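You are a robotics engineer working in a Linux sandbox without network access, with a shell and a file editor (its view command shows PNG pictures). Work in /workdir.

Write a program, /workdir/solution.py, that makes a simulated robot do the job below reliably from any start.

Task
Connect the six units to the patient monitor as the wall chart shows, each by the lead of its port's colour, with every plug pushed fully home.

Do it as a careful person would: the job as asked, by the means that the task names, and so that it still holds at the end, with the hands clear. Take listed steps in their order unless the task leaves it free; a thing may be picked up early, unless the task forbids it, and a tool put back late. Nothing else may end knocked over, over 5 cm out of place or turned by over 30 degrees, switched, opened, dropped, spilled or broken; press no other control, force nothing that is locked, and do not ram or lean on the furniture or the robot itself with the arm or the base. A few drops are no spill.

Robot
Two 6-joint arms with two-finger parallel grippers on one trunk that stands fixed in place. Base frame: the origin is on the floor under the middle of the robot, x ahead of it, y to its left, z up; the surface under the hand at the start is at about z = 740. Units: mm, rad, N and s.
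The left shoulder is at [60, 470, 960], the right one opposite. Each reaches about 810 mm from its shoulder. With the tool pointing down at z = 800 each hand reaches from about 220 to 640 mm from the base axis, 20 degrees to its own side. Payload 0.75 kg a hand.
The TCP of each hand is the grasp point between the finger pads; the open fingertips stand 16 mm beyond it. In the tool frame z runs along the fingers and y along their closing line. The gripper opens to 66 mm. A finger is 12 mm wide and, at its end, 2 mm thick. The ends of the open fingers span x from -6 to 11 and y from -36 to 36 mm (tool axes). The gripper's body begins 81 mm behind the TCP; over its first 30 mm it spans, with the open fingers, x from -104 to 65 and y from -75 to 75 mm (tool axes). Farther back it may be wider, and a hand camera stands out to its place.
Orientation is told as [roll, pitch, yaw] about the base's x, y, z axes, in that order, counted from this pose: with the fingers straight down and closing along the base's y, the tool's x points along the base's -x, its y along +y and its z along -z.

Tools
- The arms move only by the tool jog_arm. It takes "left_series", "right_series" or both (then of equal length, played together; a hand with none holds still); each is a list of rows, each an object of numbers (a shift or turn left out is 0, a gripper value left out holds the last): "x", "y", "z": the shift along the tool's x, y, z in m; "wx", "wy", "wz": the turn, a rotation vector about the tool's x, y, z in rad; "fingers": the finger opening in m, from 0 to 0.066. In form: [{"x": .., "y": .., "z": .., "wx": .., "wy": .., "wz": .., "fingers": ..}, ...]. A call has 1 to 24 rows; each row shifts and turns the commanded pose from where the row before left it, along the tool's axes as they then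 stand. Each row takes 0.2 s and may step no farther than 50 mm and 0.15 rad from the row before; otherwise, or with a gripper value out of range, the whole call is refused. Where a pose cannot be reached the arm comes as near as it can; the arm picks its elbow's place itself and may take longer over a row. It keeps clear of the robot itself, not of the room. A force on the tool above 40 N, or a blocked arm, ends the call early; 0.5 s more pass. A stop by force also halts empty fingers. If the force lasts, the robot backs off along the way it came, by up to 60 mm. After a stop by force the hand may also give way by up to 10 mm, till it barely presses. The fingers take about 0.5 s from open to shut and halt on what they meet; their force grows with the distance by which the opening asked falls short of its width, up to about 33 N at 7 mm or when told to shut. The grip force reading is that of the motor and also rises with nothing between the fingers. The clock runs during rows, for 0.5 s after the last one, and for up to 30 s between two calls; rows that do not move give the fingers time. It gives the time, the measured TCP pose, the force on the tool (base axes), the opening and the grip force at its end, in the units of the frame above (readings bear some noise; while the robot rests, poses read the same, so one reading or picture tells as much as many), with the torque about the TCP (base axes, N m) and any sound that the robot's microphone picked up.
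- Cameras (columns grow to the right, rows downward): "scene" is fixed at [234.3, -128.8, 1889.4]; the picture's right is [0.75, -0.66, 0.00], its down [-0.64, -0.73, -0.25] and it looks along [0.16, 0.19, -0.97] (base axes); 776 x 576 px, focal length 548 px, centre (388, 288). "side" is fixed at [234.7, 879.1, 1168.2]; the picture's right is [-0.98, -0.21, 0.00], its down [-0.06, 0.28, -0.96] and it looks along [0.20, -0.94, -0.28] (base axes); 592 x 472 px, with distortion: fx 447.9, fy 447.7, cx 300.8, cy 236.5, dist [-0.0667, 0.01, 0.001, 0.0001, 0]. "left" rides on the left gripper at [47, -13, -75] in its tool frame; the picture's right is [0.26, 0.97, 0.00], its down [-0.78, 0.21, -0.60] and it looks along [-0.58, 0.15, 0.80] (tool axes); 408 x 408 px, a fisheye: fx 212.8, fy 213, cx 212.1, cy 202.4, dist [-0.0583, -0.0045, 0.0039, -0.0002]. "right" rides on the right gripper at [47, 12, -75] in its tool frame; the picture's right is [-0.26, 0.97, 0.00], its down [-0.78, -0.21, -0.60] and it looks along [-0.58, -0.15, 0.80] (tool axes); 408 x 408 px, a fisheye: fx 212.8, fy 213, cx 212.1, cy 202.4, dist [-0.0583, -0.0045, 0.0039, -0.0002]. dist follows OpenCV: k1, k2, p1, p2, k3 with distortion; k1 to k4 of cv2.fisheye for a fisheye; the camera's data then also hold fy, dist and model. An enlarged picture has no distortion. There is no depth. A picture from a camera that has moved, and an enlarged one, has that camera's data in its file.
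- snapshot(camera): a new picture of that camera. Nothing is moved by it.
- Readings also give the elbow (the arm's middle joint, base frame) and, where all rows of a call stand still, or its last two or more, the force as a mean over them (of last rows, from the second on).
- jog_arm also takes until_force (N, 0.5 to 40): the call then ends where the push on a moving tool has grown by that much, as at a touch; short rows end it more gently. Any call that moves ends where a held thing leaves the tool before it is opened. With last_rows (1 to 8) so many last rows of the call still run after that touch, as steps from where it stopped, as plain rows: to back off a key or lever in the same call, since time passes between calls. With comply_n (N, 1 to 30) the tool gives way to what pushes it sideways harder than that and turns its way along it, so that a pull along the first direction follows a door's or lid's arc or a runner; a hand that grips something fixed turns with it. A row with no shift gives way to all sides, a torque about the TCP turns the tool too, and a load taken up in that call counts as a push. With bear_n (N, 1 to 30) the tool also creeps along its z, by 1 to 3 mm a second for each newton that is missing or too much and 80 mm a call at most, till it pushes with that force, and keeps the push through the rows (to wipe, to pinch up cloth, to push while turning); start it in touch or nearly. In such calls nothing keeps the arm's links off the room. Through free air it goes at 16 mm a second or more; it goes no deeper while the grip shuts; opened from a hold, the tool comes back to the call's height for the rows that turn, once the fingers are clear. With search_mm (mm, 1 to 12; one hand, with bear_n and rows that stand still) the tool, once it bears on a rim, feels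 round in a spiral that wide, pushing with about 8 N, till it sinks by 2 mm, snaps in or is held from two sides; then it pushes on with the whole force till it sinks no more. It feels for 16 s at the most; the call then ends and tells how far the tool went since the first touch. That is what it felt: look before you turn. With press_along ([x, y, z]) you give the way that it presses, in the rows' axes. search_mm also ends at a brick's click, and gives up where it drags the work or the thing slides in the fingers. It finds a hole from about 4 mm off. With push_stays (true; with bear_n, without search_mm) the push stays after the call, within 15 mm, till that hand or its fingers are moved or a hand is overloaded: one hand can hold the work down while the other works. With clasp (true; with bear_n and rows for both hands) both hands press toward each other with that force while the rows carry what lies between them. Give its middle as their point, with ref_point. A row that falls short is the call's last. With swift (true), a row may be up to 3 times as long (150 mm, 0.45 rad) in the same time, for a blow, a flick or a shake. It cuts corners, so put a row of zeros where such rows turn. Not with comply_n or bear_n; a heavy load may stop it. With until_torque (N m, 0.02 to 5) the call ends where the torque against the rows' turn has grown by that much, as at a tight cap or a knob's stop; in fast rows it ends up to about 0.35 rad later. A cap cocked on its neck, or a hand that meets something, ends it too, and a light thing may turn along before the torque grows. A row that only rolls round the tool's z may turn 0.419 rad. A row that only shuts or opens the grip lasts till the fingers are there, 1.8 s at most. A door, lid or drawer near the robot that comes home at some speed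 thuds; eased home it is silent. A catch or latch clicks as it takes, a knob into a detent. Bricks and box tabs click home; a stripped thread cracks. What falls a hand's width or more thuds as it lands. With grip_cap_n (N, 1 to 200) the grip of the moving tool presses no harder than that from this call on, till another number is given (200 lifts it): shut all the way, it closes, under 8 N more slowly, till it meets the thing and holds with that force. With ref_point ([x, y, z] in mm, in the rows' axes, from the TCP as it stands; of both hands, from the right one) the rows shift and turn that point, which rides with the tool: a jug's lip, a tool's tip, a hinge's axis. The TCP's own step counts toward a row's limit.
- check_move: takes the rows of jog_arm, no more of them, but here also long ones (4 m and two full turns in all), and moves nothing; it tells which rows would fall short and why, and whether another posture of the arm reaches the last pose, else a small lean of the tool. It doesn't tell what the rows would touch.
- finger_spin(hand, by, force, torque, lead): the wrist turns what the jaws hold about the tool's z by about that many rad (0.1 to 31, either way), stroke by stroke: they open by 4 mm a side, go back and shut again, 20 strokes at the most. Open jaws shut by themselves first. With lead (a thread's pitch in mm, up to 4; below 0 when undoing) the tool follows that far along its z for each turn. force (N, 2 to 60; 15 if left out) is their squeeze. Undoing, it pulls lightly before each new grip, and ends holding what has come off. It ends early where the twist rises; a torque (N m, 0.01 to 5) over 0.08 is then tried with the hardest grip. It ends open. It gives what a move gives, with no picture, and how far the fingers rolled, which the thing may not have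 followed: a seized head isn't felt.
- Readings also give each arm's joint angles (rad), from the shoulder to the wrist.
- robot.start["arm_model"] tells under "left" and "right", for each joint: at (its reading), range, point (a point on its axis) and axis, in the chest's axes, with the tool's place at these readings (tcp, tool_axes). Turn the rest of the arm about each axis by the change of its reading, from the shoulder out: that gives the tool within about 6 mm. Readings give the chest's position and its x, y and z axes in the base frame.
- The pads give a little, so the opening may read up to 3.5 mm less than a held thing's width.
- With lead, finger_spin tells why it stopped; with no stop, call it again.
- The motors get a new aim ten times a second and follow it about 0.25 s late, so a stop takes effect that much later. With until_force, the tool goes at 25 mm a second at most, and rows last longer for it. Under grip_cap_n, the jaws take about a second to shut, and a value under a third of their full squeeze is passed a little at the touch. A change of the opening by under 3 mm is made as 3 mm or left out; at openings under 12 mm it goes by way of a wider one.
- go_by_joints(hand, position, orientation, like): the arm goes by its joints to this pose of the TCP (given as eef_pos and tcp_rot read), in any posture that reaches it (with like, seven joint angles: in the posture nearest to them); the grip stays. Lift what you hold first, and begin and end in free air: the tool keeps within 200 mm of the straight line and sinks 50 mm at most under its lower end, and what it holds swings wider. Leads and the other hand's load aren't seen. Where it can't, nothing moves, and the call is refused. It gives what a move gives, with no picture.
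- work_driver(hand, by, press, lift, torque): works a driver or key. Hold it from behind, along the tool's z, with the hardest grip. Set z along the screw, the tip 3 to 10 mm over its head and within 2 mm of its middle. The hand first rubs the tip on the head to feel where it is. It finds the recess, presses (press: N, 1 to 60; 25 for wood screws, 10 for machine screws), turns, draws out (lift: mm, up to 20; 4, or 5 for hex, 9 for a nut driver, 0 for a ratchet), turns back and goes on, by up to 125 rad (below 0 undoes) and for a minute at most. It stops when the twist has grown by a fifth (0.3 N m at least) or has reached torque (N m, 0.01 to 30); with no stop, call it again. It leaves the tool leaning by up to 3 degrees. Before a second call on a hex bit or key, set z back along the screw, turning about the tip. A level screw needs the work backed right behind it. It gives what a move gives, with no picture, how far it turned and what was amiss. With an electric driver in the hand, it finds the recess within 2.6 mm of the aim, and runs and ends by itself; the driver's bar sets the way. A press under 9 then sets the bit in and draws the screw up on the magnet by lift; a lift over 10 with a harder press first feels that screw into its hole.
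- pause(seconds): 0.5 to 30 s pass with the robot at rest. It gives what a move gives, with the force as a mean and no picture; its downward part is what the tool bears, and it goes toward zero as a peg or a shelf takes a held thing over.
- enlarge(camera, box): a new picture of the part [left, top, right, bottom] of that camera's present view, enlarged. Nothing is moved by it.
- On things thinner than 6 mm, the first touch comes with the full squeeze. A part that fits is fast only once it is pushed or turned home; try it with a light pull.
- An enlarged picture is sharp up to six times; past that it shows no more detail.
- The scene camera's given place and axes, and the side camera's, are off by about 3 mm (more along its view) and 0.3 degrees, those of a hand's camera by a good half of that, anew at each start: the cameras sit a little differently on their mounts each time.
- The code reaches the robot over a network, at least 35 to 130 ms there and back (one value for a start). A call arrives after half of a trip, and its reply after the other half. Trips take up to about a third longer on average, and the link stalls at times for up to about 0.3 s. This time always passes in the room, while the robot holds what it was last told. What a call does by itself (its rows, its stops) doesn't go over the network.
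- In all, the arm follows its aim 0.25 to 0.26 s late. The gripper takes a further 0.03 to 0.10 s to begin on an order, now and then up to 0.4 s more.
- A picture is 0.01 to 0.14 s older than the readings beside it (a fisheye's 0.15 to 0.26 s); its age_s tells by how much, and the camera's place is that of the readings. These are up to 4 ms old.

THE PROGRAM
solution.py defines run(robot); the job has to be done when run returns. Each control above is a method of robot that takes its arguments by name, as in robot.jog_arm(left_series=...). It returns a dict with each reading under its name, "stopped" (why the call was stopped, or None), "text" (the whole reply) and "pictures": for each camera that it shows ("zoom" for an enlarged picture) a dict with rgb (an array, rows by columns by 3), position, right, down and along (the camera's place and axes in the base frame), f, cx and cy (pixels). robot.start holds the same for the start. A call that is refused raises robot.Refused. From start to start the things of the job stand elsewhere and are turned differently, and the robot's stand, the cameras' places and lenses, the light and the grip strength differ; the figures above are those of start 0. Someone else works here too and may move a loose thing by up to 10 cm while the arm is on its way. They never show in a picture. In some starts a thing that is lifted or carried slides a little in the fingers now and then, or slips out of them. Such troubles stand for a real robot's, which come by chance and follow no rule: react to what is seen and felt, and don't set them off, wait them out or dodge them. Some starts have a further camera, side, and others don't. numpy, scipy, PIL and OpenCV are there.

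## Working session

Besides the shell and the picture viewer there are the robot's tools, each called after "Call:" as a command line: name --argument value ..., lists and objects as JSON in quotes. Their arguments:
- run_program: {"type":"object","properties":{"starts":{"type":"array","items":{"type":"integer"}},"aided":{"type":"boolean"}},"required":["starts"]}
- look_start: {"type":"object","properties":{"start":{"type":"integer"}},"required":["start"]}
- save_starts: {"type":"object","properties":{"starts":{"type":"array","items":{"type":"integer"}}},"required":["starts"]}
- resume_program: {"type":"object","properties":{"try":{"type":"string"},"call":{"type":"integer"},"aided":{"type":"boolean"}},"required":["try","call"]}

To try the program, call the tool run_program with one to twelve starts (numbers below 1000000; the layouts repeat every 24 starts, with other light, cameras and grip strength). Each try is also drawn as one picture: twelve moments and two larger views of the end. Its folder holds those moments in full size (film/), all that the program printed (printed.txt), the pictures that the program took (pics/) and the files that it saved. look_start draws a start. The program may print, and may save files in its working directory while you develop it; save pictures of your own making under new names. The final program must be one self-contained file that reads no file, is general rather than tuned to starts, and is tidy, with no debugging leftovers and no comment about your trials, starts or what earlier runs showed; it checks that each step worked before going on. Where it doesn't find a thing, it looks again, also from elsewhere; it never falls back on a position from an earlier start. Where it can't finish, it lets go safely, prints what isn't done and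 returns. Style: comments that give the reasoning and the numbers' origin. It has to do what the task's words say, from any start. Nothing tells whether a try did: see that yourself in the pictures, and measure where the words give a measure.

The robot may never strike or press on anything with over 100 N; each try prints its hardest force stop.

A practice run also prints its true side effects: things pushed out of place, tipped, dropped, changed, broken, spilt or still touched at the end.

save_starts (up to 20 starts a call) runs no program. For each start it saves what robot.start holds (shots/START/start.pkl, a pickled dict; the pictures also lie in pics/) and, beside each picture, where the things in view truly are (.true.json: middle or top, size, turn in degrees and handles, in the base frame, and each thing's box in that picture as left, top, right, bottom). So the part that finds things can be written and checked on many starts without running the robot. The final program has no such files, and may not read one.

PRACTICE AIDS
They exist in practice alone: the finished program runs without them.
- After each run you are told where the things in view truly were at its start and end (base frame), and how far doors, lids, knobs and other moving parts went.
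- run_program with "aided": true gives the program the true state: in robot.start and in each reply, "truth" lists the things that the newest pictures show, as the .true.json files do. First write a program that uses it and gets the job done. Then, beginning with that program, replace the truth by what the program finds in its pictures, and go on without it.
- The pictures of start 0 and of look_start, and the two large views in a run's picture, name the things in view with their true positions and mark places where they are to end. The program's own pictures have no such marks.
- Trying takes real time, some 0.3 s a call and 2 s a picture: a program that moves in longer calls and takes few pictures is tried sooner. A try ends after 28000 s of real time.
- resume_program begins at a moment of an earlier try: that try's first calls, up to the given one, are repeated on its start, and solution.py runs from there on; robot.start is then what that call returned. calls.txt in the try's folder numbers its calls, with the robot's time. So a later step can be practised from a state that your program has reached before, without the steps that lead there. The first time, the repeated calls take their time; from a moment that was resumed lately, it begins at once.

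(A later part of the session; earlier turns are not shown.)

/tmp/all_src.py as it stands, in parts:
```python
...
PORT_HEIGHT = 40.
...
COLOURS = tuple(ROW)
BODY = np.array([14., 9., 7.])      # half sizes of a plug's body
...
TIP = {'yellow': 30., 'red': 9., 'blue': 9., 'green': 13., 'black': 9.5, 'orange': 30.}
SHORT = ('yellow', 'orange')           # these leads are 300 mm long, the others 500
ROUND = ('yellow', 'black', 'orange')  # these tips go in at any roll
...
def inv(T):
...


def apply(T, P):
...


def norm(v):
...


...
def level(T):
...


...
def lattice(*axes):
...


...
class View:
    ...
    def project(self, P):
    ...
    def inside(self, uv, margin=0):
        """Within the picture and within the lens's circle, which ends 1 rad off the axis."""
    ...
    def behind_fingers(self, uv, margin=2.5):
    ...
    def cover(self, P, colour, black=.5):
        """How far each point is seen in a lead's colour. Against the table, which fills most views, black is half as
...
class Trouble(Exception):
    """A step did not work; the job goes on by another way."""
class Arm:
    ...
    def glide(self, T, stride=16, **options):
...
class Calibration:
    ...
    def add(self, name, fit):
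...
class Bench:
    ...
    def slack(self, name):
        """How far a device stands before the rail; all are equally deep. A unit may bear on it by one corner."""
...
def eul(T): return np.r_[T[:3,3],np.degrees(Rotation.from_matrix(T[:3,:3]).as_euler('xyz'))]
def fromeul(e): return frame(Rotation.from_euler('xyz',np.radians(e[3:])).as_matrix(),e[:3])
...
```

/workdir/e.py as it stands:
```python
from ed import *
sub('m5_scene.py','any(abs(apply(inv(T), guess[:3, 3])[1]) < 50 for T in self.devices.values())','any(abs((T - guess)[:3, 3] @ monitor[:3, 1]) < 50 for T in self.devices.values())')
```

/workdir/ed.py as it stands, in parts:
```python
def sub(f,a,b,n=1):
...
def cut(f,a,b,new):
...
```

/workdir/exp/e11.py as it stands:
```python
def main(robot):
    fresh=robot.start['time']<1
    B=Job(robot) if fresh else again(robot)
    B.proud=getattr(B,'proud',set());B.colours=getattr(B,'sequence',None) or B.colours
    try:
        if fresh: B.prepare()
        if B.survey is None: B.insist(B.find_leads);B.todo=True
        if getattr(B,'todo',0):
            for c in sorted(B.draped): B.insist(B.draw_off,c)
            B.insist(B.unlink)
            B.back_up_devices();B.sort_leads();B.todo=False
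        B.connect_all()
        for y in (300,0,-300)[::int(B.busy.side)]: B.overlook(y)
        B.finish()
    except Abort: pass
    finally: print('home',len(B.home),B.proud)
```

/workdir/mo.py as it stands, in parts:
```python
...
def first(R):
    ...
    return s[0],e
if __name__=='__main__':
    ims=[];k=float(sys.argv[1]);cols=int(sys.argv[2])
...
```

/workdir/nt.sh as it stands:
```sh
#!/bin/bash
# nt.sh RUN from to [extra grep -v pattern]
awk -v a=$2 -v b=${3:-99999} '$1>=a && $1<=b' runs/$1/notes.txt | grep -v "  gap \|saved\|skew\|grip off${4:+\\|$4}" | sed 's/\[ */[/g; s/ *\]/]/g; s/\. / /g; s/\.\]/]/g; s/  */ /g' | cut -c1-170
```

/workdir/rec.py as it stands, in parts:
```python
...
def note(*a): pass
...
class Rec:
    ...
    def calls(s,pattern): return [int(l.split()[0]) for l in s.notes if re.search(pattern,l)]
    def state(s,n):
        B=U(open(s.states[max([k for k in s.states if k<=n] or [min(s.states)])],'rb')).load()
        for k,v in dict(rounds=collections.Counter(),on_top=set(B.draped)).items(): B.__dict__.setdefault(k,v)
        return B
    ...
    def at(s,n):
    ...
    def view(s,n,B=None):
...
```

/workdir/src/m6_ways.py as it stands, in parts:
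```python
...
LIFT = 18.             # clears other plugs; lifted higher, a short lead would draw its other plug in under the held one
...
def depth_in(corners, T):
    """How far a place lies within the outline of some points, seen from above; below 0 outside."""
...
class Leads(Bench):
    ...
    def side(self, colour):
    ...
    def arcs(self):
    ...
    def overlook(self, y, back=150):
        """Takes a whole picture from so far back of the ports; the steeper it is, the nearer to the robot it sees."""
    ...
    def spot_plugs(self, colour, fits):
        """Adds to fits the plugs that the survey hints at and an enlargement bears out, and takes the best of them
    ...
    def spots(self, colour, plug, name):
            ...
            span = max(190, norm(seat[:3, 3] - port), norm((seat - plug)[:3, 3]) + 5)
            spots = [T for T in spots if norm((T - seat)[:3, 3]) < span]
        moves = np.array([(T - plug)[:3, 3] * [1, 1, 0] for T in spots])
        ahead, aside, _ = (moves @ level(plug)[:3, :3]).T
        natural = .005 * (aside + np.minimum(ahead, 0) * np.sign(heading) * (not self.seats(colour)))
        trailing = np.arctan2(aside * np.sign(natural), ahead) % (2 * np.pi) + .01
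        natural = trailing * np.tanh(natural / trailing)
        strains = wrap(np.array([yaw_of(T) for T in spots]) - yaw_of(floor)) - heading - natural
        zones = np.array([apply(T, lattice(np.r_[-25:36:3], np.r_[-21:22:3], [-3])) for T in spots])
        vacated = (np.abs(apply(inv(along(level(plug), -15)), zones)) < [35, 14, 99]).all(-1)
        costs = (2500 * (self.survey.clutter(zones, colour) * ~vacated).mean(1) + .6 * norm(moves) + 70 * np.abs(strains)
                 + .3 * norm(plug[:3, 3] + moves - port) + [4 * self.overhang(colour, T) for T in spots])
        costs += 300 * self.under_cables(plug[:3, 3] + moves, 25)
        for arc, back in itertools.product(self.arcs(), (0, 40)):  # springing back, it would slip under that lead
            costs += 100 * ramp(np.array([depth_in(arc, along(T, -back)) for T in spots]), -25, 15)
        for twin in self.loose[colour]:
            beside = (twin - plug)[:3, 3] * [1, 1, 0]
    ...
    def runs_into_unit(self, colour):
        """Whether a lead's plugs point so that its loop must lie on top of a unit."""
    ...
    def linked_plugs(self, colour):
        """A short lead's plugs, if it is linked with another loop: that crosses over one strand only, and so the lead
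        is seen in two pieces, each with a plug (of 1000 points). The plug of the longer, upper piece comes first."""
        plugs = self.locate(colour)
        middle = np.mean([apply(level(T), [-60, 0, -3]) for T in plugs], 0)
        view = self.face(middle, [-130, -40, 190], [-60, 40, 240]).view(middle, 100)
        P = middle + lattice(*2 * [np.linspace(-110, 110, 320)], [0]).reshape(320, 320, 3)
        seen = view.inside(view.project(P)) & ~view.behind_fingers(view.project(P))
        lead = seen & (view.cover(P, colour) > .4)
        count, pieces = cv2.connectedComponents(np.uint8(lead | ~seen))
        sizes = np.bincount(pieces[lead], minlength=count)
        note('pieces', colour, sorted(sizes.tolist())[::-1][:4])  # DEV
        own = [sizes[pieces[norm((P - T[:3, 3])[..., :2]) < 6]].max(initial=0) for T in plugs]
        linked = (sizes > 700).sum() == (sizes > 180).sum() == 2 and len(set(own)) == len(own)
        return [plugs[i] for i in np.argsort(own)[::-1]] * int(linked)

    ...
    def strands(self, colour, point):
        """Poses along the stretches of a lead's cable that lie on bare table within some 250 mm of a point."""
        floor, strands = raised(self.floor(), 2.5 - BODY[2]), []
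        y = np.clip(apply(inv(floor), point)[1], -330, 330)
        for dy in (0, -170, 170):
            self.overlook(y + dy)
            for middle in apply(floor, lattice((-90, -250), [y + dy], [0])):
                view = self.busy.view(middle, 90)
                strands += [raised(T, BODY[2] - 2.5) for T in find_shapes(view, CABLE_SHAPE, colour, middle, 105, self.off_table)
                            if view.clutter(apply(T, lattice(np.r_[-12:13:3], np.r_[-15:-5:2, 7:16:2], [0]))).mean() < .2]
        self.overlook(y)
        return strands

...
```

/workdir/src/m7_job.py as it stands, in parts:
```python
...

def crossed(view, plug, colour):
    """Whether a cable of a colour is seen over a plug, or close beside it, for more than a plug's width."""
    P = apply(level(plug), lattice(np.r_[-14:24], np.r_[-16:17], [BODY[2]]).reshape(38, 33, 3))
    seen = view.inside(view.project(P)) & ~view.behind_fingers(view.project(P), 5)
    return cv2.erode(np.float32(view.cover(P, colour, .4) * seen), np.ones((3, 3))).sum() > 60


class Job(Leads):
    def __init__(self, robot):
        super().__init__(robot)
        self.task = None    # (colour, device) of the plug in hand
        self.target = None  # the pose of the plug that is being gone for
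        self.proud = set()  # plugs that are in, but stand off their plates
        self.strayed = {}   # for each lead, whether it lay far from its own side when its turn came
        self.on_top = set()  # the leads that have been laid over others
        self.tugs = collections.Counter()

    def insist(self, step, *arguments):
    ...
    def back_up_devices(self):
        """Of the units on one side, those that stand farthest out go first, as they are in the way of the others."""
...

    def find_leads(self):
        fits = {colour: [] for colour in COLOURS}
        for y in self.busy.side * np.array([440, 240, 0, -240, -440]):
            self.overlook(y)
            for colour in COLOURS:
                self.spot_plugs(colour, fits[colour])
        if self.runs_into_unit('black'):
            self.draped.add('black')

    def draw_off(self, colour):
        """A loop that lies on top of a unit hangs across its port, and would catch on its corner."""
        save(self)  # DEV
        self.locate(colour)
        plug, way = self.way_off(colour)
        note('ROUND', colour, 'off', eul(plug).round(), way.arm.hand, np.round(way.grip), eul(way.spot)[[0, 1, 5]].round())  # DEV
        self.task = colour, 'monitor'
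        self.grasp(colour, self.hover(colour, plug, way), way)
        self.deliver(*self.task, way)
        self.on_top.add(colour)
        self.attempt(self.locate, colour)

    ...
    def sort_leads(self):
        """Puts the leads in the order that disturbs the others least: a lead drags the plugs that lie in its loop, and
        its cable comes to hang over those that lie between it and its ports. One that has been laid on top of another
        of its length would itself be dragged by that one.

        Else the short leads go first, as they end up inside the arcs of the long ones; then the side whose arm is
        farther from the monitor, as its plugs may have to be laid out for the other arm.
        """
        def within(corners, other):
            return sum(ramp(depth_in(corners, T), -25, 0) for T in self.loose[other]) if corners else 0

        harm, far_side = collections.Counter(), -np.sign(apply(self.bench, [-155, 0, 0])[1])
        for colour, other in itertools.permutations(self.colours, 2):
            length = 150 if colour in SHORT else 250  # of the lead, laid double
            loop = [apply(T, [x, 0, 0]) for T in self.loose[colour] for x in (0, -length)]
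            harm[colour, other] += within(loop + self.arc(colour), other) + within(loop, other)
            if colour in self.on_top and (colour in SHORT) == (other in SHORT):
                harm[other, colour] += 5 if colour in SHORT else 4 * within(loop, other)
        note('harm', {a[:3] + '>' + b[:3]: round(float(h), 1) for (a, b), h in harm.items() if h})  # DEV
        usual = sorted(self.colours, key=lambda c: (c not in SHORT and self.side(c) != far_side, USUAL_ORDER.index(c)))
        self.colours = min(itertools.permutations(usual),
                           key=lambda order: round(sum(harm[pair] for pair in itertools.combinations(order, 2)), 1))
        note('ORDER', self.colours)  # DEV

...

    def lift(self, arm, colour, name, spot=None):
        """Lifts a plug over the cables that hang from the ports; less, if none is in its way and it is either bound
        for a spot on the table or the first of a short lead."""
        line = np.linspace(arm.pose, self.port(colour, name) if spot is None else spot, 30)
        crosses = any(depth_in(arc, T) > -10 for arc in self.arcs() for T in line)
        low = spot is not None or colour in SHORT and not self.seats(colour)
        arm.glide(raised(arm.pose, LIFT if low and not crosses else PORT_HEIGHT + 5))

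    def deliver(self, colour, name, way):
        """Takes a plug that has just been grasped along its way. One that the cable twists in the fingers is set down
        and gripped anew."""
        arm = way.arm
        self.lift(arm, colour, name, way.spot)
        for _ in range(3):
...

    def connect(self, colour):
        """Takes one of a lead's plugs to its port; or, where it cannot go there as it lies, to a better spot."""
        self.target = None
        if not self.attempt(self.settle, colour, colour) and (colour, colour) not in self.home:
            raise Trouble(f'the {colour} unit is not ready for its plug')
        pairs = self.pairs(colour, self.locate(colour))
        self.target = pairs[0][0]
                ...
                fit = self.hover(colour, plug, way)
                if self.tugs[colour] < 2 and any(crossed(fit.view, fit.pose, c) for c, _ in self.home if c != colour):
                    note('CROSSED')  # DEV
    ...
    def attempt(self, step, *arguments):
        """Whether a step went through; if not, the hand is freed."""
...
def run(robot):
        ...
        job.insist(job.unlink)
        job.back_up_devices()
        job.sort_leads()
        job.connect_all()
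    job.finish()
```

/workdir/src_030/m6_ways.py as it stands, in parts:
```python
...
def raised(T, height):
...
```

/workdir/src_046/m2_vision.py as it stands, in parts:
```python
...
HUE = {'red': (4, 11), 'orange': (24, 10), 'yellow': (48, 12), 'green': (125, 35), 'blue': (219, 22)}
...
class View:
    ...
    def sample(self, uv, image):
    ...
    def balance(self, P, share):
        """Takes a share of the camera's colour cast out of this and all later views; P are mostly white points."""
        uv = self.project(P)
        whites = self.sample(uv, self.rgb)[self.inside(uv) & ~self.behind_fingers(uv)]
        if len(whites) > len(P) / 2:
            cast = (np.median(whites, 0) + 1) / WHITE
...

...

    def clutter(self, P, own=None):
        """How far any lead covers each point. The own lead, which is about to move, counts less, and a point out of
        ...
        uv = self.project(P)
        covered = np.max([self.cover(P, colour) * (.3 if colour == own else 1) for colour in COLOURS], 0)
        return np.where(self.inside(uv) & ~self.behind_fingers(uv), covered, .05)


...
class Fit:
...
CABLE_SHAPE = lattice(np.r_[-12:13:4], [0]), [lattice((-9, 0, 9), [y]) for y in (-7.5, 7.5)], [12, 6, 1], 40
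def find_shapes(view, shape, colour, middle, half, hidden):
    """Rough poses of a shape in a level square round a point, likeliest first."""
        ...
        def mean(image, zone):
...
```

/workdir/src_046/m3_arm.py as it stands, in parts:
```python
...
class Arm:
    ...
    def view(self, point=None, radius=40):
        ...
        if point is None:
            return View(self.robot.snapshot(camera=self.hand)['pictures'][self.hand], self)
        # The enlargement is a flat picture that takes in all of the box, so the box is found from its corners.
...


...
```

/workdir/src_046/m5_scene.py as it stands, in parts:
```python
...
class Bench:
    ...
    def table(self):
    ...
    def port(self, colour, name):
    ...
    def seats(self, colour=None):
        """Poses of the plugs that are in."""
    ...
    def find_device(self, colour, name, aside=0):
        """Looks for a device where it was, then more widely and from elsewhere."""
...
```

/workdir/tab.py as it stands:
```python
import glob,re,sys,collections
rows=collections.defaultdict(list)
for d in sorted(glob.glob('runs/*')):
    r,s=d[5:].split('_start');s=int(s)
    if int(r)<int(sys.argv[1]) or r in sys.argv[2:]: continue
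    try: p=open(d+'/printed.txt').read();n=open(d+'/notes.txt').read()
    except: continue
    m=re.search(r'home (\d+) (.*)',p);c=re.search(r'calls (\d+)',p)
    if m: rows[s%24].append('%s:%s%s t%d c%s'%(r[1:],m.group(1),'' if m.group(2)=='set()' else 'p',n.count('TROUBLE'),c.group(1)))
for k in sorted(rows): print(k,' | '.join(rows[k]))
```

View /workdir/v/a.png

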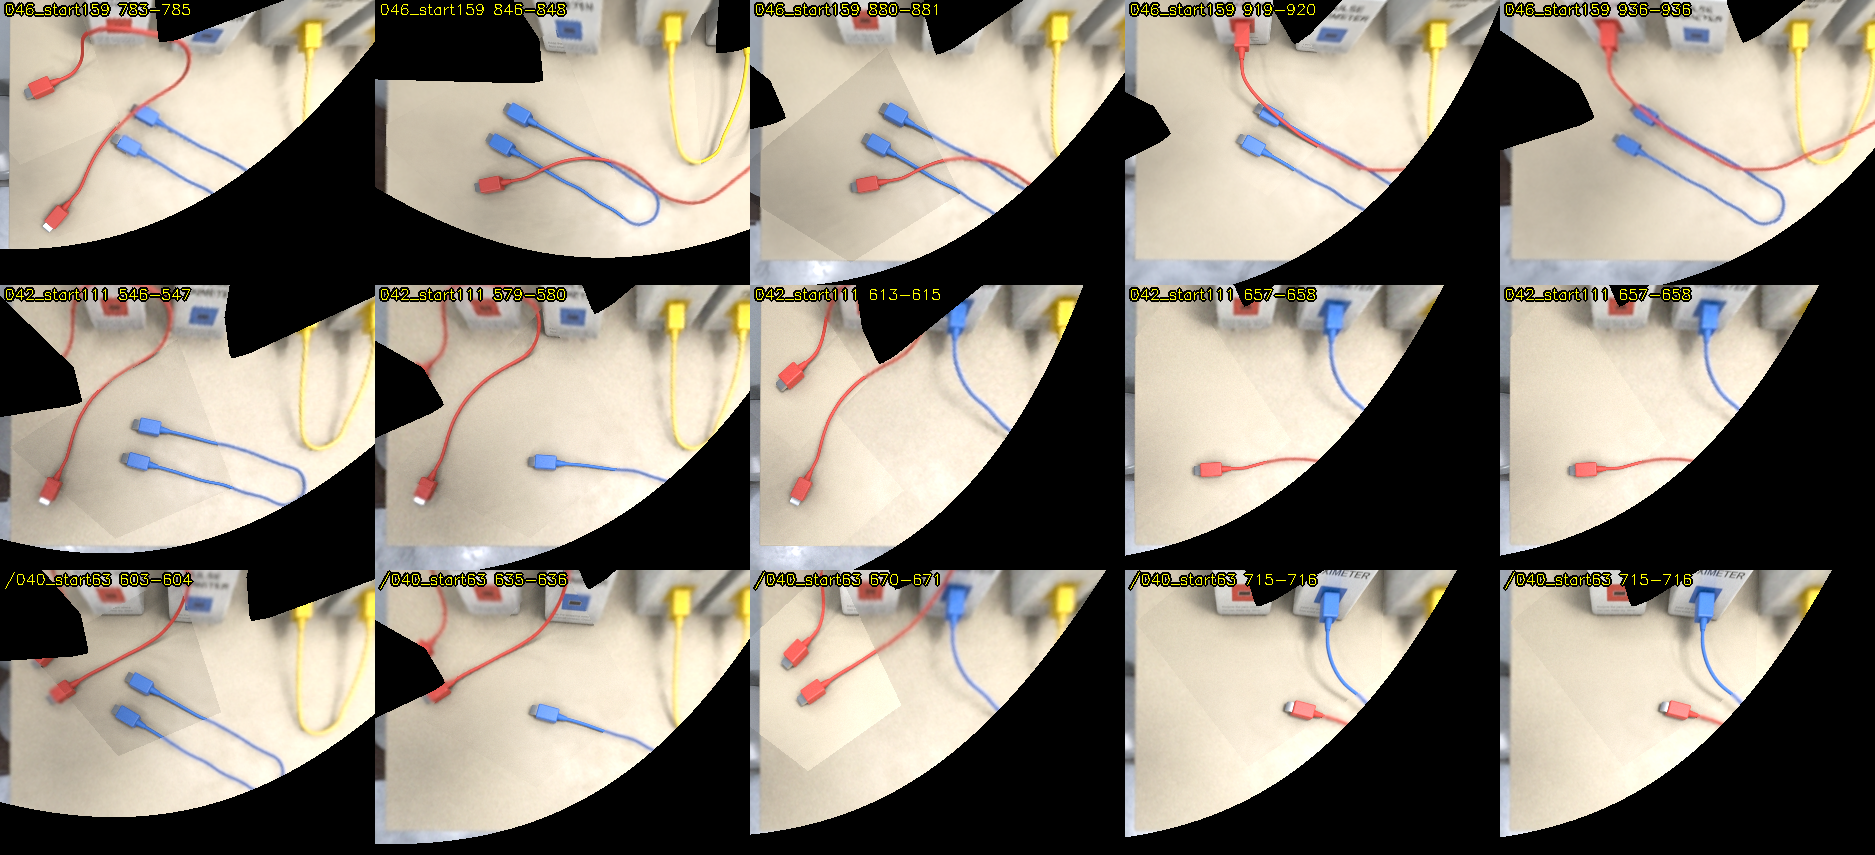

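```bash
cd /workdir && export OMP_NUM_THREADS=1 && cat > t66.py <<'E'
from rec import *
from mo import first
def area(view,plug,colour,xs,w,z):
    P=apply(level(plug),lattice(xs,np.r_[-w:w+1],[z]).reshape(len(xs),-1,3))
    seen=view.inside(view.project(P))&~view.behind_fingers(view.project(P),5)
    return cv2.erode(np.float32(view.cover(P,colour,.4)*seen),np.ones((3,3))).sum()
def fits(R,a,b):
    L=[l.replace('[',' ').replace(']',' ').replace(',',' ').split() for l in R.notes];out={}
    for m in sorted([m for m in L if m[1]=='fit' and a<=int(m[0])<=b],key=lambda m:-float(m[4])):
        T=fromeul(np.array(m[5:11],float));P=out.setdefault(m[2],[])
        if len(P)<2 and all(norm((T-U)[:2,3])>15 for _,U in P): P.append((int(m[0]),T))
    return out
def report(R,a,b):
    o=[]
    for lower,P in fits(R,a,b).items():
        for n,T in P:
            v=R.view(n)
            for upper in COLOURS:
                if upper!=lower:
                    top=area(v,T,upper,np.r_[-13:14],8,7);behind=area(v,T,upper,np.r_[-75:1],16,0)
                    if top>3 or behind>15: o.append('%s/%s %d %d'%(upper[:3],lower[:3],top,behind))
    return o
if __name__=='__main__':
  for d in sorted(glob.glob(sys.argv[1]),key=lambda d:int(d.split('start')[1])%24):
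    R=Rec(d[5:])
    try: a,b=first(R)
    except Exception: continue
    print(int(d.split('start')[1])%24,d[5:],*report(R,a,b),sep=' | ',flush=True)
E
timeout 550 python3 t66.py 'runs/04[01236]_*' | awk -F'|' 'NF>2'
```

```text
0 | 043_start120 | yel/ora 16 6 | yel/ora 26 8
1 | 042_start97 | yel/ora 0 141 | ora/yel 0 181 | gre/bla 0 17
2 | 043_start122 | gre/bla 0 26 | bla/yel 0 15
2 | 046_start146 | gre/bla 0 37 | bla/yel 0 18
2 | 041_start74 | gre/bla 0 35
2 | 046_start170 | gre/bla 0 38 | bla/yel 0 17
3 | 046_start147 | red/blu 0 170 | red/blu 0 153 | blu/ora 0 24
3 | 043_start123 | red/blu 0 168 | red/blu 0 154 | blu/ora 0 24
3 | 041_start75 | blu/ora 0 18 | red/blu 0 174 | red/blu 1 122
4 | 041_start76 | red/blu 0 113
6 | 041_start78 | bla/yel 0 17
6 | 042_start102 | bla/yel 0 44
7 | 041_start79 | yel/ora 0 178 | ora/yel 0 160
9 | 043_start129 | red/blu 0 63
9 | 040_start57 | red/blu 0 74
9 | 046_start153 | red/blu 0 45
9 | 041_start81 | red/blu 0 74
11 | 042_start107 | ora/yel 0 74
11 | 040_start59 | ora/yel 0 56
12 | 042_start108 | red/blu 0 32
13 | 041_start85 | blu/red 0 113
13 | 046_start157 | blu/red 0 116
13 | 043_start133 | blu/red 0 19
14 | 046_start158 | gre/yel 0 31 | gre/yel 0 25
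14 | 040_start62 | gre/yel 0 35
14 | 043_start134 | gre/yel 0 38 | gre/yel 0 23
14 | 042_start110 | gre/yel 0 27 | gre/yel 0 35
17 | 043_start137 | blu/ora 0 20 | blu/ora 0 40
17 | 040_start65 | ora/blu 0 56 | blu/ora 0 136 | blu/ora 0 117
17 | 046_start161 | blu/ora 0 28
17 | 041_start89 | ora/blu 0 46 | blu/ora 0 86 | blu/ora 0 131
18 | 041_start90 | blu/ora 0 22 | red/ora 0 64
19 | 042_start115 | red/blu 0 117 | red/blu 0 120 | blu/ora 0 77
19 | 040_start67 | blu/ora 0 76 | red/blu 0 109 | red/blu 0 120
19 | 043_start139 | blu/ora 0 25 | red/blu 0 145 | red/blu 0 86
20 | 042_start116 | red/blu 0 27
20 | 040_start68 | red/blu 0 40
22 | 042_start118 | bla/gre 0 39 | red/ora 0 65 | red/ora 0 21
22 | 043_start142 | bla/gre 0 41 | red/ora 0 69 | red/ora 0 48
22 | 040_start70 | red/ora 0 51 | red/ora 0 51 | bla/gre 0 77
22 | 046_start190 | bla/gre 0 41 | red/ora 0 26 | red/ora 0 52
22 | 046_start166 | bla/gre 0 42 | red/ora 0 37 | red/ora 0 54
23 | 046_start167 | blu/red 0 288 | red/blu 37 130
23 | 040_start71 | red/blu 20 154 | blu/red 0 302
23 | 041_start95 | blu/red 0 299 | red/blu 35 141
23 | 043_start143 | blu/red 0 263 | red/blu 34 170
```

```bash
cd /workdir && export OMP_NUM_THREADS=1 && python3 - <<'E'
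from t66 import *
for run,c in (('043_start133','black'),('043_start126','black'),('042_start102','black'),('043_start137','black'),('041_start85','black'),('041_start89','black'),('041_start78','black'),('040_start65','black'),('042_start111','blue'),('040_start63','blue'),('046_start167','blue'),('043_start143','blue')):
    R=Rec(run);ns=R.calls(r'(WAY|ROUND|TUG) %s (?!off)'%c)
    if not ns: continue
    n=ns[0];s=[i for i,(m,k,_) in enumerate(R.log) if m=='snapshot' and i<=n][-1]
    print(run,int(run.split('start')[1])%24,[l for l in R.notes if 'ORDER' in l][0][9:],report(R,s,n))
E
python3 tab.py 39 044 045 | egrep "^ ?(6|13|15|17|23) "
```

```text
043_start133 13  ('orange', 'yellow', 'black', 'green', 'blue', 'red') ['gre/bla 0 45']
043_start126 6  ('orange', 'yellow', 'black', 'green', 'blue', 'red') ['gre/bla 0 114']
042_start102 6  ('orange', 'yellow', 'black', 'green', 'blue', 'red') []
043_start137 17  ('orange', 'yellow', 'blue', 'red', 'black', 'green') []
041_start85 13  ('orange', 'yellow', 'black', 'green', 'blue', 'red') ['gre/bla 0 136']
041_start89 17  ('orange', 'yellow', 'blue', 'red', 'black', 'green') []
041_start78 6  ('orange', 'yellow', 'black', 'green', 'blue', 'red') []
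042_start111 15  ('yellow', 'orange', 'green', 'black', 'blue', 'red') []
040_start63 15  ('yellow', 'orange', 'green', 'black', 'blue', 'red') []
046_start167 23  ('orange', 'yellow', 'black', 'green', 'blue', 'red') []
6 39:12p t8 c945 | 41:12p t8 c1129 | 42:12 t0 c855 | 43:12 t3 c917 | 46:12 t7 c1182
13 39:11p t8 c836 | 41:12 t3 c822 | 43:11 t5 c1831 | 46:12 t4 c1076
15 39:3 t8 c449 | 40:12 t1 c1086 | 42:12 t0 c727 | 46:10 t14 c1183
17 39:5p t8 c718 | 40:5 t8 c676 | 41:12 t6 c1185 | 43:12 t3 c1129 | 46:12 t2 c979
23 40:8 t2 c1109 | 41:12 t6 c1173 | 43:6 t14 c918 | 46:10 t14 c1313
```

```bash
cd /workdir && export OMP_NUM_THREADS=1 && ./nt.sh 046_start159 936 1060 "fit \|near \|beside" | cut -c1-140 | head -70; python3 - <<'E'
from rec import *
import subprocess
R=Rec('046_start159');s=[i for i,(m,k,_) in enumerate(R.log) if m=='snapshot' and i>940];print(s)
for n in (936,975,1026,1059,1090):
    B=R.at(n);print(n,[(c,eul(inv(B.bench)@B.devices[c])[[0,1,5]].round().tolist(),round(B.slack(c))) for c in ('red','blue','yellow')])
E
```

```text
936 TUG blue [516 409 749 0 -1 53] [481 365 748 0 0 50] left [20 0 0 2] [466 266 748 0 0 50]
944 cable 4.6
952 port red 1 0.02 [-32.97 -54.9 0.13 -0 -0 154.52]
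952 port red 1 0.02 [-32.53 -55.12 0.13 -0 -0 146.7]
954 port red 27 0.47 [-31.15 -59.17 -0.03 0.01 -0 -2.78]
954 port red 28 0.49 [-30.95 -58.92 0.18 0.01 -0 -9.92]
954 port red 11 0.32 [-26.71 -56.84 0.82 0 0 33.39]
954 port red 59 0.95 [-25.23 -52.76 0.68 0.01 0 55.85]
956 port yellow 74 0.99 [0.41 0.23 -0.25 -0.01 -0 0.31]
959 port orange 71 1.00 [-0.29 -0.34 -0 0 -0.01 -0.15]
961 port green 72 1.00 [0.18 0.13 -0.3 0.01 -0.01 0.02]
963 port black 63 1.00 [0.81 0.25 0.05 -0 -0.02 0.21]
965 port monitor 213 1.00 [-0.39 0.71 0.31 0.07 -0.11 -0.22]
968 port blue 96 1.00 [-0.29 -3.22 0.31 -0.03 0.04 1.29]
975 ROUND blue monitor [513 298 745 -64 -1 43] left [-25 1 90 6] [424 311 43] 
978 standoff 61 0.76 [1.3 -2.5 2.4 64.9 0.9 1] [513 299 749 0 0 42]
978 WAY blue monitor [513 299 749 0 0 42] left [45 0 0 1] 
981 standoff 83 0.68 [1.5 1.3 0.4 -0.8 -1 -0.2] [513 301 749 -0 -1 42]
981 CROSSED
995 TUG blue [513 299 749 0 0 42] [472 263 748 0 0 30] left [20 0 0 2] [393 276 748 0 0 30]
1003 cable 3.0
1011 port red 61 1.00 [-45.24 26.52 -0.72 0.01 -0.02 -10.92]
1013 port yellow 73 0.99 [0.02 -0.05 0.31 0 0 -0.02]
1016 port orange 72 1.00 [-0.02 0.33 0.12 -0 0 0.08]
1018 port green 73 1.00 [-0.1 -0.72 -0.05 0 -0 0.12]
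1020 port black 62 1.00 [-0.22 -0.55 -0.16 -0.01 -0.03 -0.08]
1022 port monitor 168 0.99 [0.06 -0.22 0.02 0.05 -0.09 0.02]
1025 port blue 96 1.00 [-1.73 -1.79 1.38 0.03 -0.06 1.31]
1025 TROUBLE a device that stands off the rail cannot be reached
1026 TROUBLE the blue unit is not ready for its plug
1029 port red 59 1.00 [-0.57 -0.21 -0.29 0 0 -0.27]
1031 port yellow 66 0.99 [-0.16 -0.21 -0.12 -0 0 0.03]
1034 port orange 68 1.00 [0.11 -0.54 -0.31 -0.01 -0.02 0.04]
1036 port green 73 1.00 [0.01 0.3 0.41 -0.01 -0 -0.01]
1038 port black 63 1.00 [-0.07 0.68 -0.01 0 -0.01 0.08]
1040 port monitor 207 1.00 [-0.14 0.67 0.7 0.06 -0.14 -0]
1043 port blue 72 0.75 [0.46 -1.17 -1.21 -0.01 0.03 -0.3]
1043 TROUBLE a device that stands off the rail cannot be reached
1044 TROUBLE the blue unit is not ready for its plug
1059 TUG blue [337 248 748 0 0 10] [367 288 748 0 0 10] left [45 0 0 2] [465 394 748 0 0 10]
[970, 974, 983, 987, 991, 995, 1047, 1051, 1055, 1059, 1093, 1097, 1101, 1105, 1139, 1143, 1147, 1151, 1183]
936 [('red', [2.0, 394.0, -0.0], -2), ('blue', [-10.0, 290.0, -5.0], 7), ('yellow', [0.0, 170.0, -1.0], -1)]
975 [('red', [-23.0, 341.0, 56.0], 43), ('blue', [-9.0, 290.0, -5.0], 7), ('yellow', [1.0, 170.0, -0.0], -1)]
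1026 [('red', [-71.0, 319.0, 45.0], 78), ('blue', [-10.0, 287.0, -4.0], 8), ('yellow', [1.0, 170.0, -0.0], -1)]
1059 [('red', [-71.0, 318.0, 44.0], 78), ('blue', [-11.0, 284.0, -3.0], 10), ('yellow', [1.0, 170.0, -0.0], -1)]
1090 [('red', [-71.0, 319.0, 45.0], 79), ('blue', [-11.0, 284.0, -3.0], 10), ('yellow', [1.0, 170.0, -0.0], -1)]
```

```bash
cd /workdir && cat src/m3_arm.py
```

```text
from m2_vision import *

# ---------------------------------------------------------------- driving an arm
# The joints are springs with friction. Fitted to command minus reading over many postures: the sag for each
# N m of weight, and the play that friction adds either way (a fixed part, and one for each N m), all in rad.
SAG = np.array([0, 2.2, 2., 12, 5, 0]) / 1e3
PLAY = np.array([2., 3.5, 4.5, 3, 3.5, 3.7]) / 1e3
PLAY_PER_TORQUE = np.array([0, 1.25, 1.2, 0, 0, 0]) / 1e3


class Trouble(Exception):
    """A step did not work; the job goes on by another way."""


class Arm:
    """One arm. q and pose are true values: the readings plus the joints' zero errors (offsets)."""
    gains = np.ones(3)  # of its camera's red, green and blue
    snapped = False     # whether a plug was heard to snap in since the last push began

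    def __init__(self, robot, hand):
        self.robot, self.hand, self.side = robot, hand, np.sign(SHOULDER[hand][1])
        self.offsets = np.zeros(6)
        self.read(robot.start)
        self.given_mount = self.mount = inv(self.pose) @ camera_pose(robot.start['pictures'][hand])
        self.lens = robot.start['pictures'][hand]
        self.aim = self.readings.copy()  # the command, as joint readings
        self.slack = np.zeros(6)         # where each joint stands within its play
        self.held = None                 # the pose of a held plug in the tool frame

    @property
    def q(self):
        return self.readings + self.offsets

    @property
    def pose(self):
        return forward(self.hand, self.q)

    def read(self, reply):
        """The pose reading is finer than the joint readings, which only settle the wrist's posture."""
        h = self.hand
        pose = frame(Rotation.from_euler('xyz', reply[h + '_tcp_rot']).as_matrix() @ DOWN, reply[h + '_eef_pos'])
        q = np.array(reply[h + '_joint angles'])[[0, 1, 3, 4, 5, 6]] * SENSE[h]
        scale = np.array([1, 1, 1, 300, 300, 300])
        J = jacobian(h, q) * scale[:, None]
        self.readings = q + np.linalg.solve(J.T @ J + 900 * np.eye(6), J.T @ (scale * offset(forward(h, q), pose)))
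        self.opening = reply[h + '_grip_width']
        self.force = np.array(reply.get(h + '_mean force', reply[h + '_ft_force']), float)
        self.reply = reply

    def give(self, q):
        torque = weight_torque(self.hand, q)
        return -SAG * torque, .9 * (PLAY + PLAY_PER_TORQUE * np.abs(torque))

    def send(self, aims, rest=1, fingers=None, **options):
        """Runs through joint commands as rows, then rests. Fingers close on the way, but open only at its end."""
        aims = list(aims) + [aims[-1] if len(aims) else self.aim] * rest
        while aims:
            # A call that ends with a straight wrist lets its two roll joints wander, so none is cut there.
            count = len(aims) if len(aims) <= 24 else max(range(16, 25), key=lambda n: min(abs(aims[n - 1][4]), .3))
            rows = []
            for aim in aims[:count]:
                step = offset(forward(self.hand, self.aim), forward(self.hand, aim)) / [1e3, 1e3, 1e3, 1, 1, 1]
                rows.append(dict(zip(('x', 'y', 'z', 'wx', 'wy', 'wz'), step.round(7).tolist())))
                play = self.give(aim)[1]
                self.slack, self.aim = np.clip(self.slack + aim - self.aim, -play, play), aim
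            if fingers is not None:
                for row in rows[0 if fingers < self.opening else max(0, len(aims) - rest):]:
                    row['fingers'] = fingers / 1e3
            self.move(self.robot.jog_arm, **{self.hand + '_series': rows}, **options)
            aims = aims[count:]

    def steps(self, aims, stride):
        """The joint path through aims, cut into rows of at most stride mm and 0.13 rad."""
        path = [self.aim]
        for aim in aims:
            start = path[-1]
            for n in itertools.count(int(np.abs(aim - start).max() / .2) + 1):
                qs = np.linspace(start, aim, n + 1)
                R, tcp = links(self.hand, qs)[2:]
                if norm(np.diff(tcp, axis=0)).max() < stride and norm(np.diff(R, axis=0)).max() < .1:
                    break
            path += list(qs[1:])
        return path[1:]

    def swing(self, route, stride=44, **options):
        """Goes through free air by straight stretches in joint space."""
        aims, last = [], self.q
        for q in route:
            sag, play = self.give(q)
            aims.append(q - self.offsets + sag + play * np.clip((q - last) / .02, -1, 1))
            last = q
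        self.send(self.steps(aims, stride), **options)

    def follow(self, q, poses):
        """Postures along straight lines from the posture q through the poses; None where the arm cannot follow."""
        path = [q]
        for T in poses:
            start = forward(self.hand, path[-1])
            d = offset(start, T)
            n = int(max(norm(d[:3]) / 15, norm(d[3:]) / .08)) + 1
            for i in range(n):
                path.append(nearest(self.hand, nudge(start, d * (i + 1) / n), path[-1]))
                if path[-1] is None or not self.within(path[-1], .03):
                    return None
        return path[1:]

    def aims_to(self, T):
        """Commands that go straight to T. They keep the present lead over the arm, and take up the play of each
        joint that has to turn back, so that the tool does not drift sideways while that joint sticks."""
        aims, last, slack, path = [], self.q, self.slack, self.follow(self.q, [T])
        if path is None:
            raise Trouble(f'the {self.hand} arm cannot follow a line')
        lead = self.aim - self.q - self.give(self.q)[0] - slack
        for q in path:
            sag, play = self.give(q)
            slack = slack + (play * np.sign(q - last) - slack) * ramp(np.abs(q - last), .0008, .002)
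            aims.append(q + lead + sag + slack)
            last = q
        return aims

    def glide(self, T, stride=16, **options):
        self.send(self.steps(self.aims_to(T), stride), **options)

    def creep(self, T):
        """A short move to T. Rows scatter by a millimetre or two; an absolute command hardly does."""
        self.command(self.aims_to(T)[-1])

    def grip(self, opening, force=200):
        self.send([], rest=4, fingers=opening, grip_cap_n=force)

    def command(self, aim):
        """Sets the joints' command outright, after which it is known exactly."""
        T, play = forward(self.hand, aim), self.give(aim)[1]
        angles = Rotation.from_matrix(T[:3, :3] @ DOWN).as_euler('xyz')
        self.slack, self.aim = np.clip(self.slack + aim - self.aim, -play, play), aim
        self.move(self.robot.go_by_joints, hand=self.hand, position=T[:3, 3].tolist(), orientation=angles.tolist(),
                  like=np.insert(aim * SENSE[self.hand], 2, 0).tolist())

    def relax(self):
        """Takes the command back to where the arm is, so that it stops pushing and will not spring forward."""
        self.command(self.readings + self.give(self.q)[0])
        self.slack = np.zeros(6)

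    def move(self, control, **arguments):
        try:
            self.read(control(**arguments))
        except self.robot.Refused as refusal:
            raise Trouble(f'a move of the {self.hand} arm was refused: {refusal}') from None
        self.snapped |= 'heard: snap' in self.reply['text']
        short = any('out of reach' in key for key in self.reply)
        if self.reply['stopped'] or short or np.abs(self.aim - self.readings).max() > .6:
            self.aim = self.readings.copy()
            raise Trouble(f'the {self.hand} arm was stopped: {self.reply["stopped"] or "out of reach"}')

    def within(self, q, margin=.1):
        """The shoulder's range limits the reach at table height, so it is used almost to its end."""
        readings, margins = q - self.offsets, margin * np.array([1, .4, 1, 1, 1, 1])
        return ((readings > LOW + margins) & (readings < HIGH - margins)).all(-1)

    def postures(self, T):
        options = (wrap(q - self.offsets) + self.offsets for q in postures(self.hand, T))
        return [q for q in options if self.within(q)]

    def view(self, point=None, radius=40):
        """The whole fisheye picture, or an enlarged one of radius mm round a point."""
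        if point is None:
            return View(self.robot.snapshot(camera=self.hand)['pictures'][self.hand], self)
        # The enlargement is a flat picture that takes in all of the box, so the box is found from its corners.
        lens = View(self.lens, self)
        middle = apply(inv(lens.pose), point)
        reach = radius * norm(middle) / middle[2]
        corners = middle + reach * np.array([[-1, -1, 0], [-1, 1, 0], [1, -1, 0], [1, 1, 0]])
        corners = lens.project(apply(lens.pose, corners))
        width = int(lens.size.min())
        half = int(np.clip(np.abs(corners - corners.mean(0)).mean(), width / 12, width / 4))
        u, v = np.clip(corners.mean(0), half + width / 9, width * 8 / 9 - half).astype(int).tolist()
        reply = self.robot.enlarge(camera=self.hand, box=[u - half, v - half, u + half, v + half])
        return View(reply['pictures']['zoom'], self)


class Push:
    """A straight push: takes a frame of the tool (its nose) along the x axis of the frame line."""
    SOFTNESS = np.array([14., 3, 4, 14, 6, 14]) / 1e3  # rad that each joint gives to a N m
    WAIST_LEAD = .095                                  # at 0.12 rad the robot takes the arm for blocked

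    def __init__(self, arm, nose, line):
        self.arm, self.nose, self.line = arm, nose, line
        self.lead, arm.snapped = arm.aim - arm.q, False

    @property
    def point(self):
        return (self.arm.pose @ self.nose)[:3, 3]

    @property
    def tip(self):
        return apply(inv(self.line), self.point)

    def pose(self, depth):
        return along(self.line, depth) @ inv(self.nose)

    def posture(self, depth):
        q = nearest(self.arm.hand, self.pose(depth), self.arm.q)
        if q is None:
            raise Trouble(f'the {self.arm.hand} arm cannot reach so far')
        return q

    def line_up(self, gaps):
        """In even steps forward the joints' friction stays the same, and the lead that it takes can be learnt."""
        self.arm.glide(self.pose(-gaps[0]))
        self.arm.creep(self.pose(-gaps[1]))
        self.lead = self.arm.aim - self.arm.q
        for gap in gaps[2:]:
            self.arm.command(self.posture(-gap) + self.lead)
            self.lead += .5 * (self.arm.aim - self.arm.q - self.lead)
            note('   gap', gap, self.tip.round(1))  # DEV

    def step(self, length, force, slant=0., down=0.):
        """Goes on by length, pressing with force, slant times as much to the left and down N; gives the way made.

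        The waist is twenty times softer than the arm is along its reach, so a command straight ahead would press
        away from the shoulder. Each joint is therefore led by what it gives under the force. What the waist may
        not take of it is made up along the reach.
        """
        depth, point = self.tip[0], self.point
        points, axes, _, _ = links(self.arm.hand, self.arm.q)
        give = self.SOFTNESS[:, None] * np.cross(axes, point - points) * force / 1e3
        outward = (point - points[0]) * [1, 1, 0]
        straight = give @ level(self.line)[:3, :3] @ [1, slant, 0]
        reaching = give @ outward / (outward @ self.line[:3, 0])
        share = self.WAIST_LEAD / max(abs(straight[0]), self.WAIST_LEAD)
        lead = self.lead + share * straight + (1 - share) * reaching - give[:, 2] * down / force
        self.arm.command(self.posture(depth + length) + lead)
        note('   push', length, force, eul(inv(self.line) @ self.arm.pose @ self.nose).round(1), (self.arm.force @ self.line[:3, :3]).round(), '%.2f' % share, self.arm.opening, *extra(self.arm.reply))  # DEV
        return self.tip[0] - depth

    def strongest(self, slant):
        """The most force that the waist can take if the push may slant by so much."""
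        ahead, aside, _ = np.abs((self.point - SHOULDER[self.arm.hand]) @ level(self.line)[:3, :3])
        return 1e3 * self.WAIST_LEAD / self.SOFTNESS[0] / max(1, aside - slant * ahead)

    def withdraw(self, length):
        self.arm.relax()
        self.arm.glide(self.pose(self.tip[0] - length))
```

```bash
cd /workdir && export OMP_NUM_THREADS=1 && python3 - <<'E'
from ed import *
cut('m7_job.py','def crossed(','class Job(Leads):','''def crossing(fit, colour, ahead, aside):
    """How many mm2 of a cable of a colour are seen in a zone along a plug, at the height of its top."""
    P = apply(level(fit.pose), lattice(ahead, np.r_[-aside:aside + 1], [BODY[2]]).reshape(len(ahead), -1, 3))
    return fit.view.area(P, colour, .4)


''')
sub('m7_job.py',"any(crossed(fit.view, fit.pose, c) for c, _ in self.home if c != colour):","any(crossing(fit, c, np.r_[-14:24], 16) > 60 for c, _ in self.home if c != colour):")
sub('m2_vision.py','''    def clutter(self, P, own=None):''','''    def shows(self, P, margin=2.5):
        uv = self.project(P)
        return self.inside(uv) & ~self.behind_fingers(uv, margin)

    def area(self, P, colour, black=.5):
        """How many points of a 1 mm grid lie well within a cable of a colour; fringes and specks do not count."""
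        return cv2.erode(np.float32(self.cover(P, colour, black) * self.shows(P, 4)), np.ones((3, 3))).sum()

    def clutter(self, P, own=None):''')
sub('m2_vision.py','''        uv = self.project(P)
        covered = np.max([self.cover(P, colour) * (.3 if colour == own else 1) for colour in COLOURS], 0)
        return np.where(self.inside(uv) & ~self.behind_fingers(uv), covered, .05)''','''        covered = np.max([self.cover(P, colour) * (.3 if colour == own else 1) for colour in COLOURS], 0)
        return np.where(self.shows(P), covered, .05)''')
sub('m2_vision.py','''        uv = self.project(P)
        whites = self.sample(uv, self.rgb)[self.inside(uv) & ~self.behind_fingers(uv)]''','''        whites = self.sample(self.project(P), self.rgb)[self.shows(P)]''')
sub('m5_scene.py','''    seen = view.inside(view.project(P)) & ~view.behind_fingers(view.project(P))
    return {colour for colour in HUE if cv2.erode(np.float32(view.cover(P, colour) * seen), np.ones((3, 3))).sum() > 15}''','''    return {colour for colour in HUE if view.area(P, colour) > 15}''')
sub('m6_ways.py','''        seen = view.inside(view.project(P)) & ~view.behind_fingers(view.project(P))
''','''        seen = view.shows(P)
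''')
sub('m7_job.py','''        self.tugs = collections.Counter()
''','''        self.covering = set()  # (upper, lower) of the long leads of which one is seen to lie on the other
        self.tugs = collections.Counter()
''')
cut('m7_job.py','    def find_leads(self):','    def draw_off(','''    def find_leads(self):
        """Looks along the whole table. A cable that crosses a plug lies on it; one that crosses the strand behind a
        plug may pass under it, unless it has been laid there."""
        fits = {colour: [] for colour in COLOURS}
        for y in self.busy.side * np.array([440, 240, 0, -240, -440]):
            self.overlook(y)
            for colour in COLOURS:
                self.spot_plugs(colour, fits[colour])
        self.covering = {(upper, lower) for upper, lower in itertools.permutations(set(COLOURS) - set(SHORT), 2)
                         for fit in fits[lower] if crossing(fit, upper, np.r_[-13:14], 8) > 10
                         or upper in self.on_top and crossing(fit, upper, np.r_[-75:1], 16) > 25}
        if self.runs_into_unit('black'):
            self.draped.add('black')

''')
sub('m7_job.py','''its cable comes to hang over those that lie between it and its ports. One that has been laid on top of another
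        of its length would itself be dragged by that one.''','''its cable comes to hang over those that lie between it and its ports. One that lies on another of its length
        would itself be dragged by that one.''')
sub('m7_job.py','''            if colour in self.on_top and (colour in SHORT) == (other in SHORT):
                harm[other, colour] += 5 if colour in SHORT else 4 * within(loop, other)
''','''            if (colour, other) in self.covering or colour in self.on_top and {colour, other} == set(SHORT):
                harm[other, colour] += 5
''')
sub('m7_job.py','''        job.back_up_devices()
        job.sort_leads()''','''        job.back_up_devices()
        if job.on_top:
            job.insist(job.find_leads)
        job.sort_leads()''')
sub('../exp/e11.py','B.back_up_devices();B.sort_leads()','B.back_up_devices();B.on_top and B.insist(B.find_leads);note("covering",B.covering);B.sort_leads()')
sub('../rec.py','on_top=set(B.draped))','on_top=set(B.draped),covering=set())')
# lift
cut('m7_job.py','    def lift(self, arm','    def deliver(','''    def lift(self, arm, colour, name, spot=None):
        """Lifts a plug over the cables that hang from the ports; less, if none is in its way and it is either bound
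        for a spot on the table or the first of a short lead. A second jack goes higher, lest it spear a loop."""
        line = np.linspace(arm.pose, self.port(colour, name) if spot is None else spot, 30)
        crosses = any(depth_in(arc, T) > -10 for arc in self.arcs() for T in line)
        if spot is not None or colour in SHORT and not self.seats(colour):
            height = PORT_HEIGHT + 5 if crosses else LIFT
        else:
            height = PORT_HEIGHT + (35 if colour in SHORT else 5)
        arm.glide(raised(arm.pose, height))

''')
# connect
sub('m7_job.py','''        if not self.attempt(self.settle, colour, colour) and (colour, colour) not in self.home:
            raise Trouble(f'the {colour} unit is not ready for its plug')
''','''        self.make_ready(colour)
''')
sub('m7_job.py','''    def connect(self, colour):''','''    def make_ready(self, colour):
        """Finds a lead's unit and backs it up; first any on its side that has been drawn out, as that may bar it."""
        for other in self.colours:
            if other != colour and self.side(other) == self.side(colour) and self.slack(other) > 25:
                self.attempt(self.settle, other, other)
        if not self.attempt(self.settle, colour, colour) and (colour, colour) not in self.home:
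            self.find_device(colour, colour)  # so long as it is seen, the plug itself can push it back

    def connect(self, colour):''')
# strands
sub('m6_ways.py','''        floor, strands = raised(self.floor(), 2.5 - BODY[2]), []
''','''        def bare(view, T):
            zone = apply(T, lattice(np.r_[-12:13:3], np.r_[-15:16:2], [0]))
            return (view.clutter(apply(T, lattice(np.r_[-12:13:3], np.r_[-15:-5:2, 7:16:2], [0]))).mean() < .2
                    and all(view.cover(zone, other, .4).mean() < .08 for other, _ in self.home if other != colour))

        floor, strands = raised(self.floor(), 2.5 - BODY[2]), []
''')
sub('m6_ways.py','''                strands += [raised(T, BODY[2] - 2.5) for T in find_shapes(view, CABLE_SHAPE, colour, middle, 105, self.off_table)
                            if view.clutter(apply(T, lattice(np.r_[-12:13:3], np.r_[-15:-5:2, 7:16:2], [0]))).mean() < .2]
''','''                found = find_shapes(view, CABLE_SHAPE, colour, middle, 105, self.off_table)
                strands += [raised(T, BODY[2] - 2.5) for T in found if bare(view, T)]
''')
sub('m6_ways.py','''zones = np.array([apply(T, lattice(np.r_[-25:36:3], np.r_[-21:22:3], [-3])) for T in spots])''','''zones = np.array([apply(T, lattice(np.r_[-25:26 + TIP[colour]:3], np.r_[-21:22:3], [-3])) for T in spots])''')
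E
grep -n "^TIP\|^SHORT\|^ROUND\|^COLOURS\|^BODY" src/*.py; cat ed.py; grep -n "LIMIT" exp/log.py; grep -n "inside(.*behind_fingers" src/*.py
```

```text
src/m1_geom.py:24:COLOURS = tuple(ROW)
src/m1_geom.py:25:BODY = np.array([14., 9., 7.])      # half sizes of a plug's body
src/m1_geom.py:27:TIP = {'yellow': 30., 'red': 9., 'blue': 9., 'green': 13., 'black': 9.5, 'orange': 30.}
src/m1_geom.py:28:SHORT = ('yellow', 'orange')           # these leads are 300 mm long, the others 500
src/m1_geom.py:29:ROUND = ('yellow', 'black', 'orange')  # these tips go in at any roll
def sub(f,a,b,n=1):
    f='/workdir/src/'+f if '/' not in f else '/workdir/'+f
    s=open(f).read();assert s.count(a)==n,(f,s.count(a),a[:60]);open(f,'w').write(s.replace(a,b))
def cut(f,a,b,new):
    f='/workdir/src/'+f if '/' not in f else '/workdir/'+f
    s=open(f).read();i=s.index(a);j=s.index(b,i) if b else len(s);open(f,'w').write(s[:i]+new+s[j:])
44:LIMIT=[14]
46:    note('TROUBLE',t);print(N(),t);LIMIT[0]-=1
47:    if LIMIT[0]<=0:
src/m2_vision.py:100:        return self.inside(uv) & ~self.behind_fingers(uv, margin)
src/m2_vision.py:283:            seen = view.inside(uv, 3) & (held | ~view.behind_fingers(uv))
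src/m2_vision.py:353:    places = places[view.inside(uv, 10) & ~view.behind_fingers(uv, 0) & (norm(apply(inv(other) @ T, places)) > 50)]Traceback (most recent call last):
  File "<stdin>", line 62, in <module>
  File "/workdir/ed.py", line 3, in sub
    s=open(f).read();assert s.count(a)==n,(f,s.count(a),a[:60]);open(f,'w').write(s.replace(a,b))
      ~~~~^^^
FileNotFoundError: [Errno 2] No such file or directory: '/workdir/../exp/e11.py'
```

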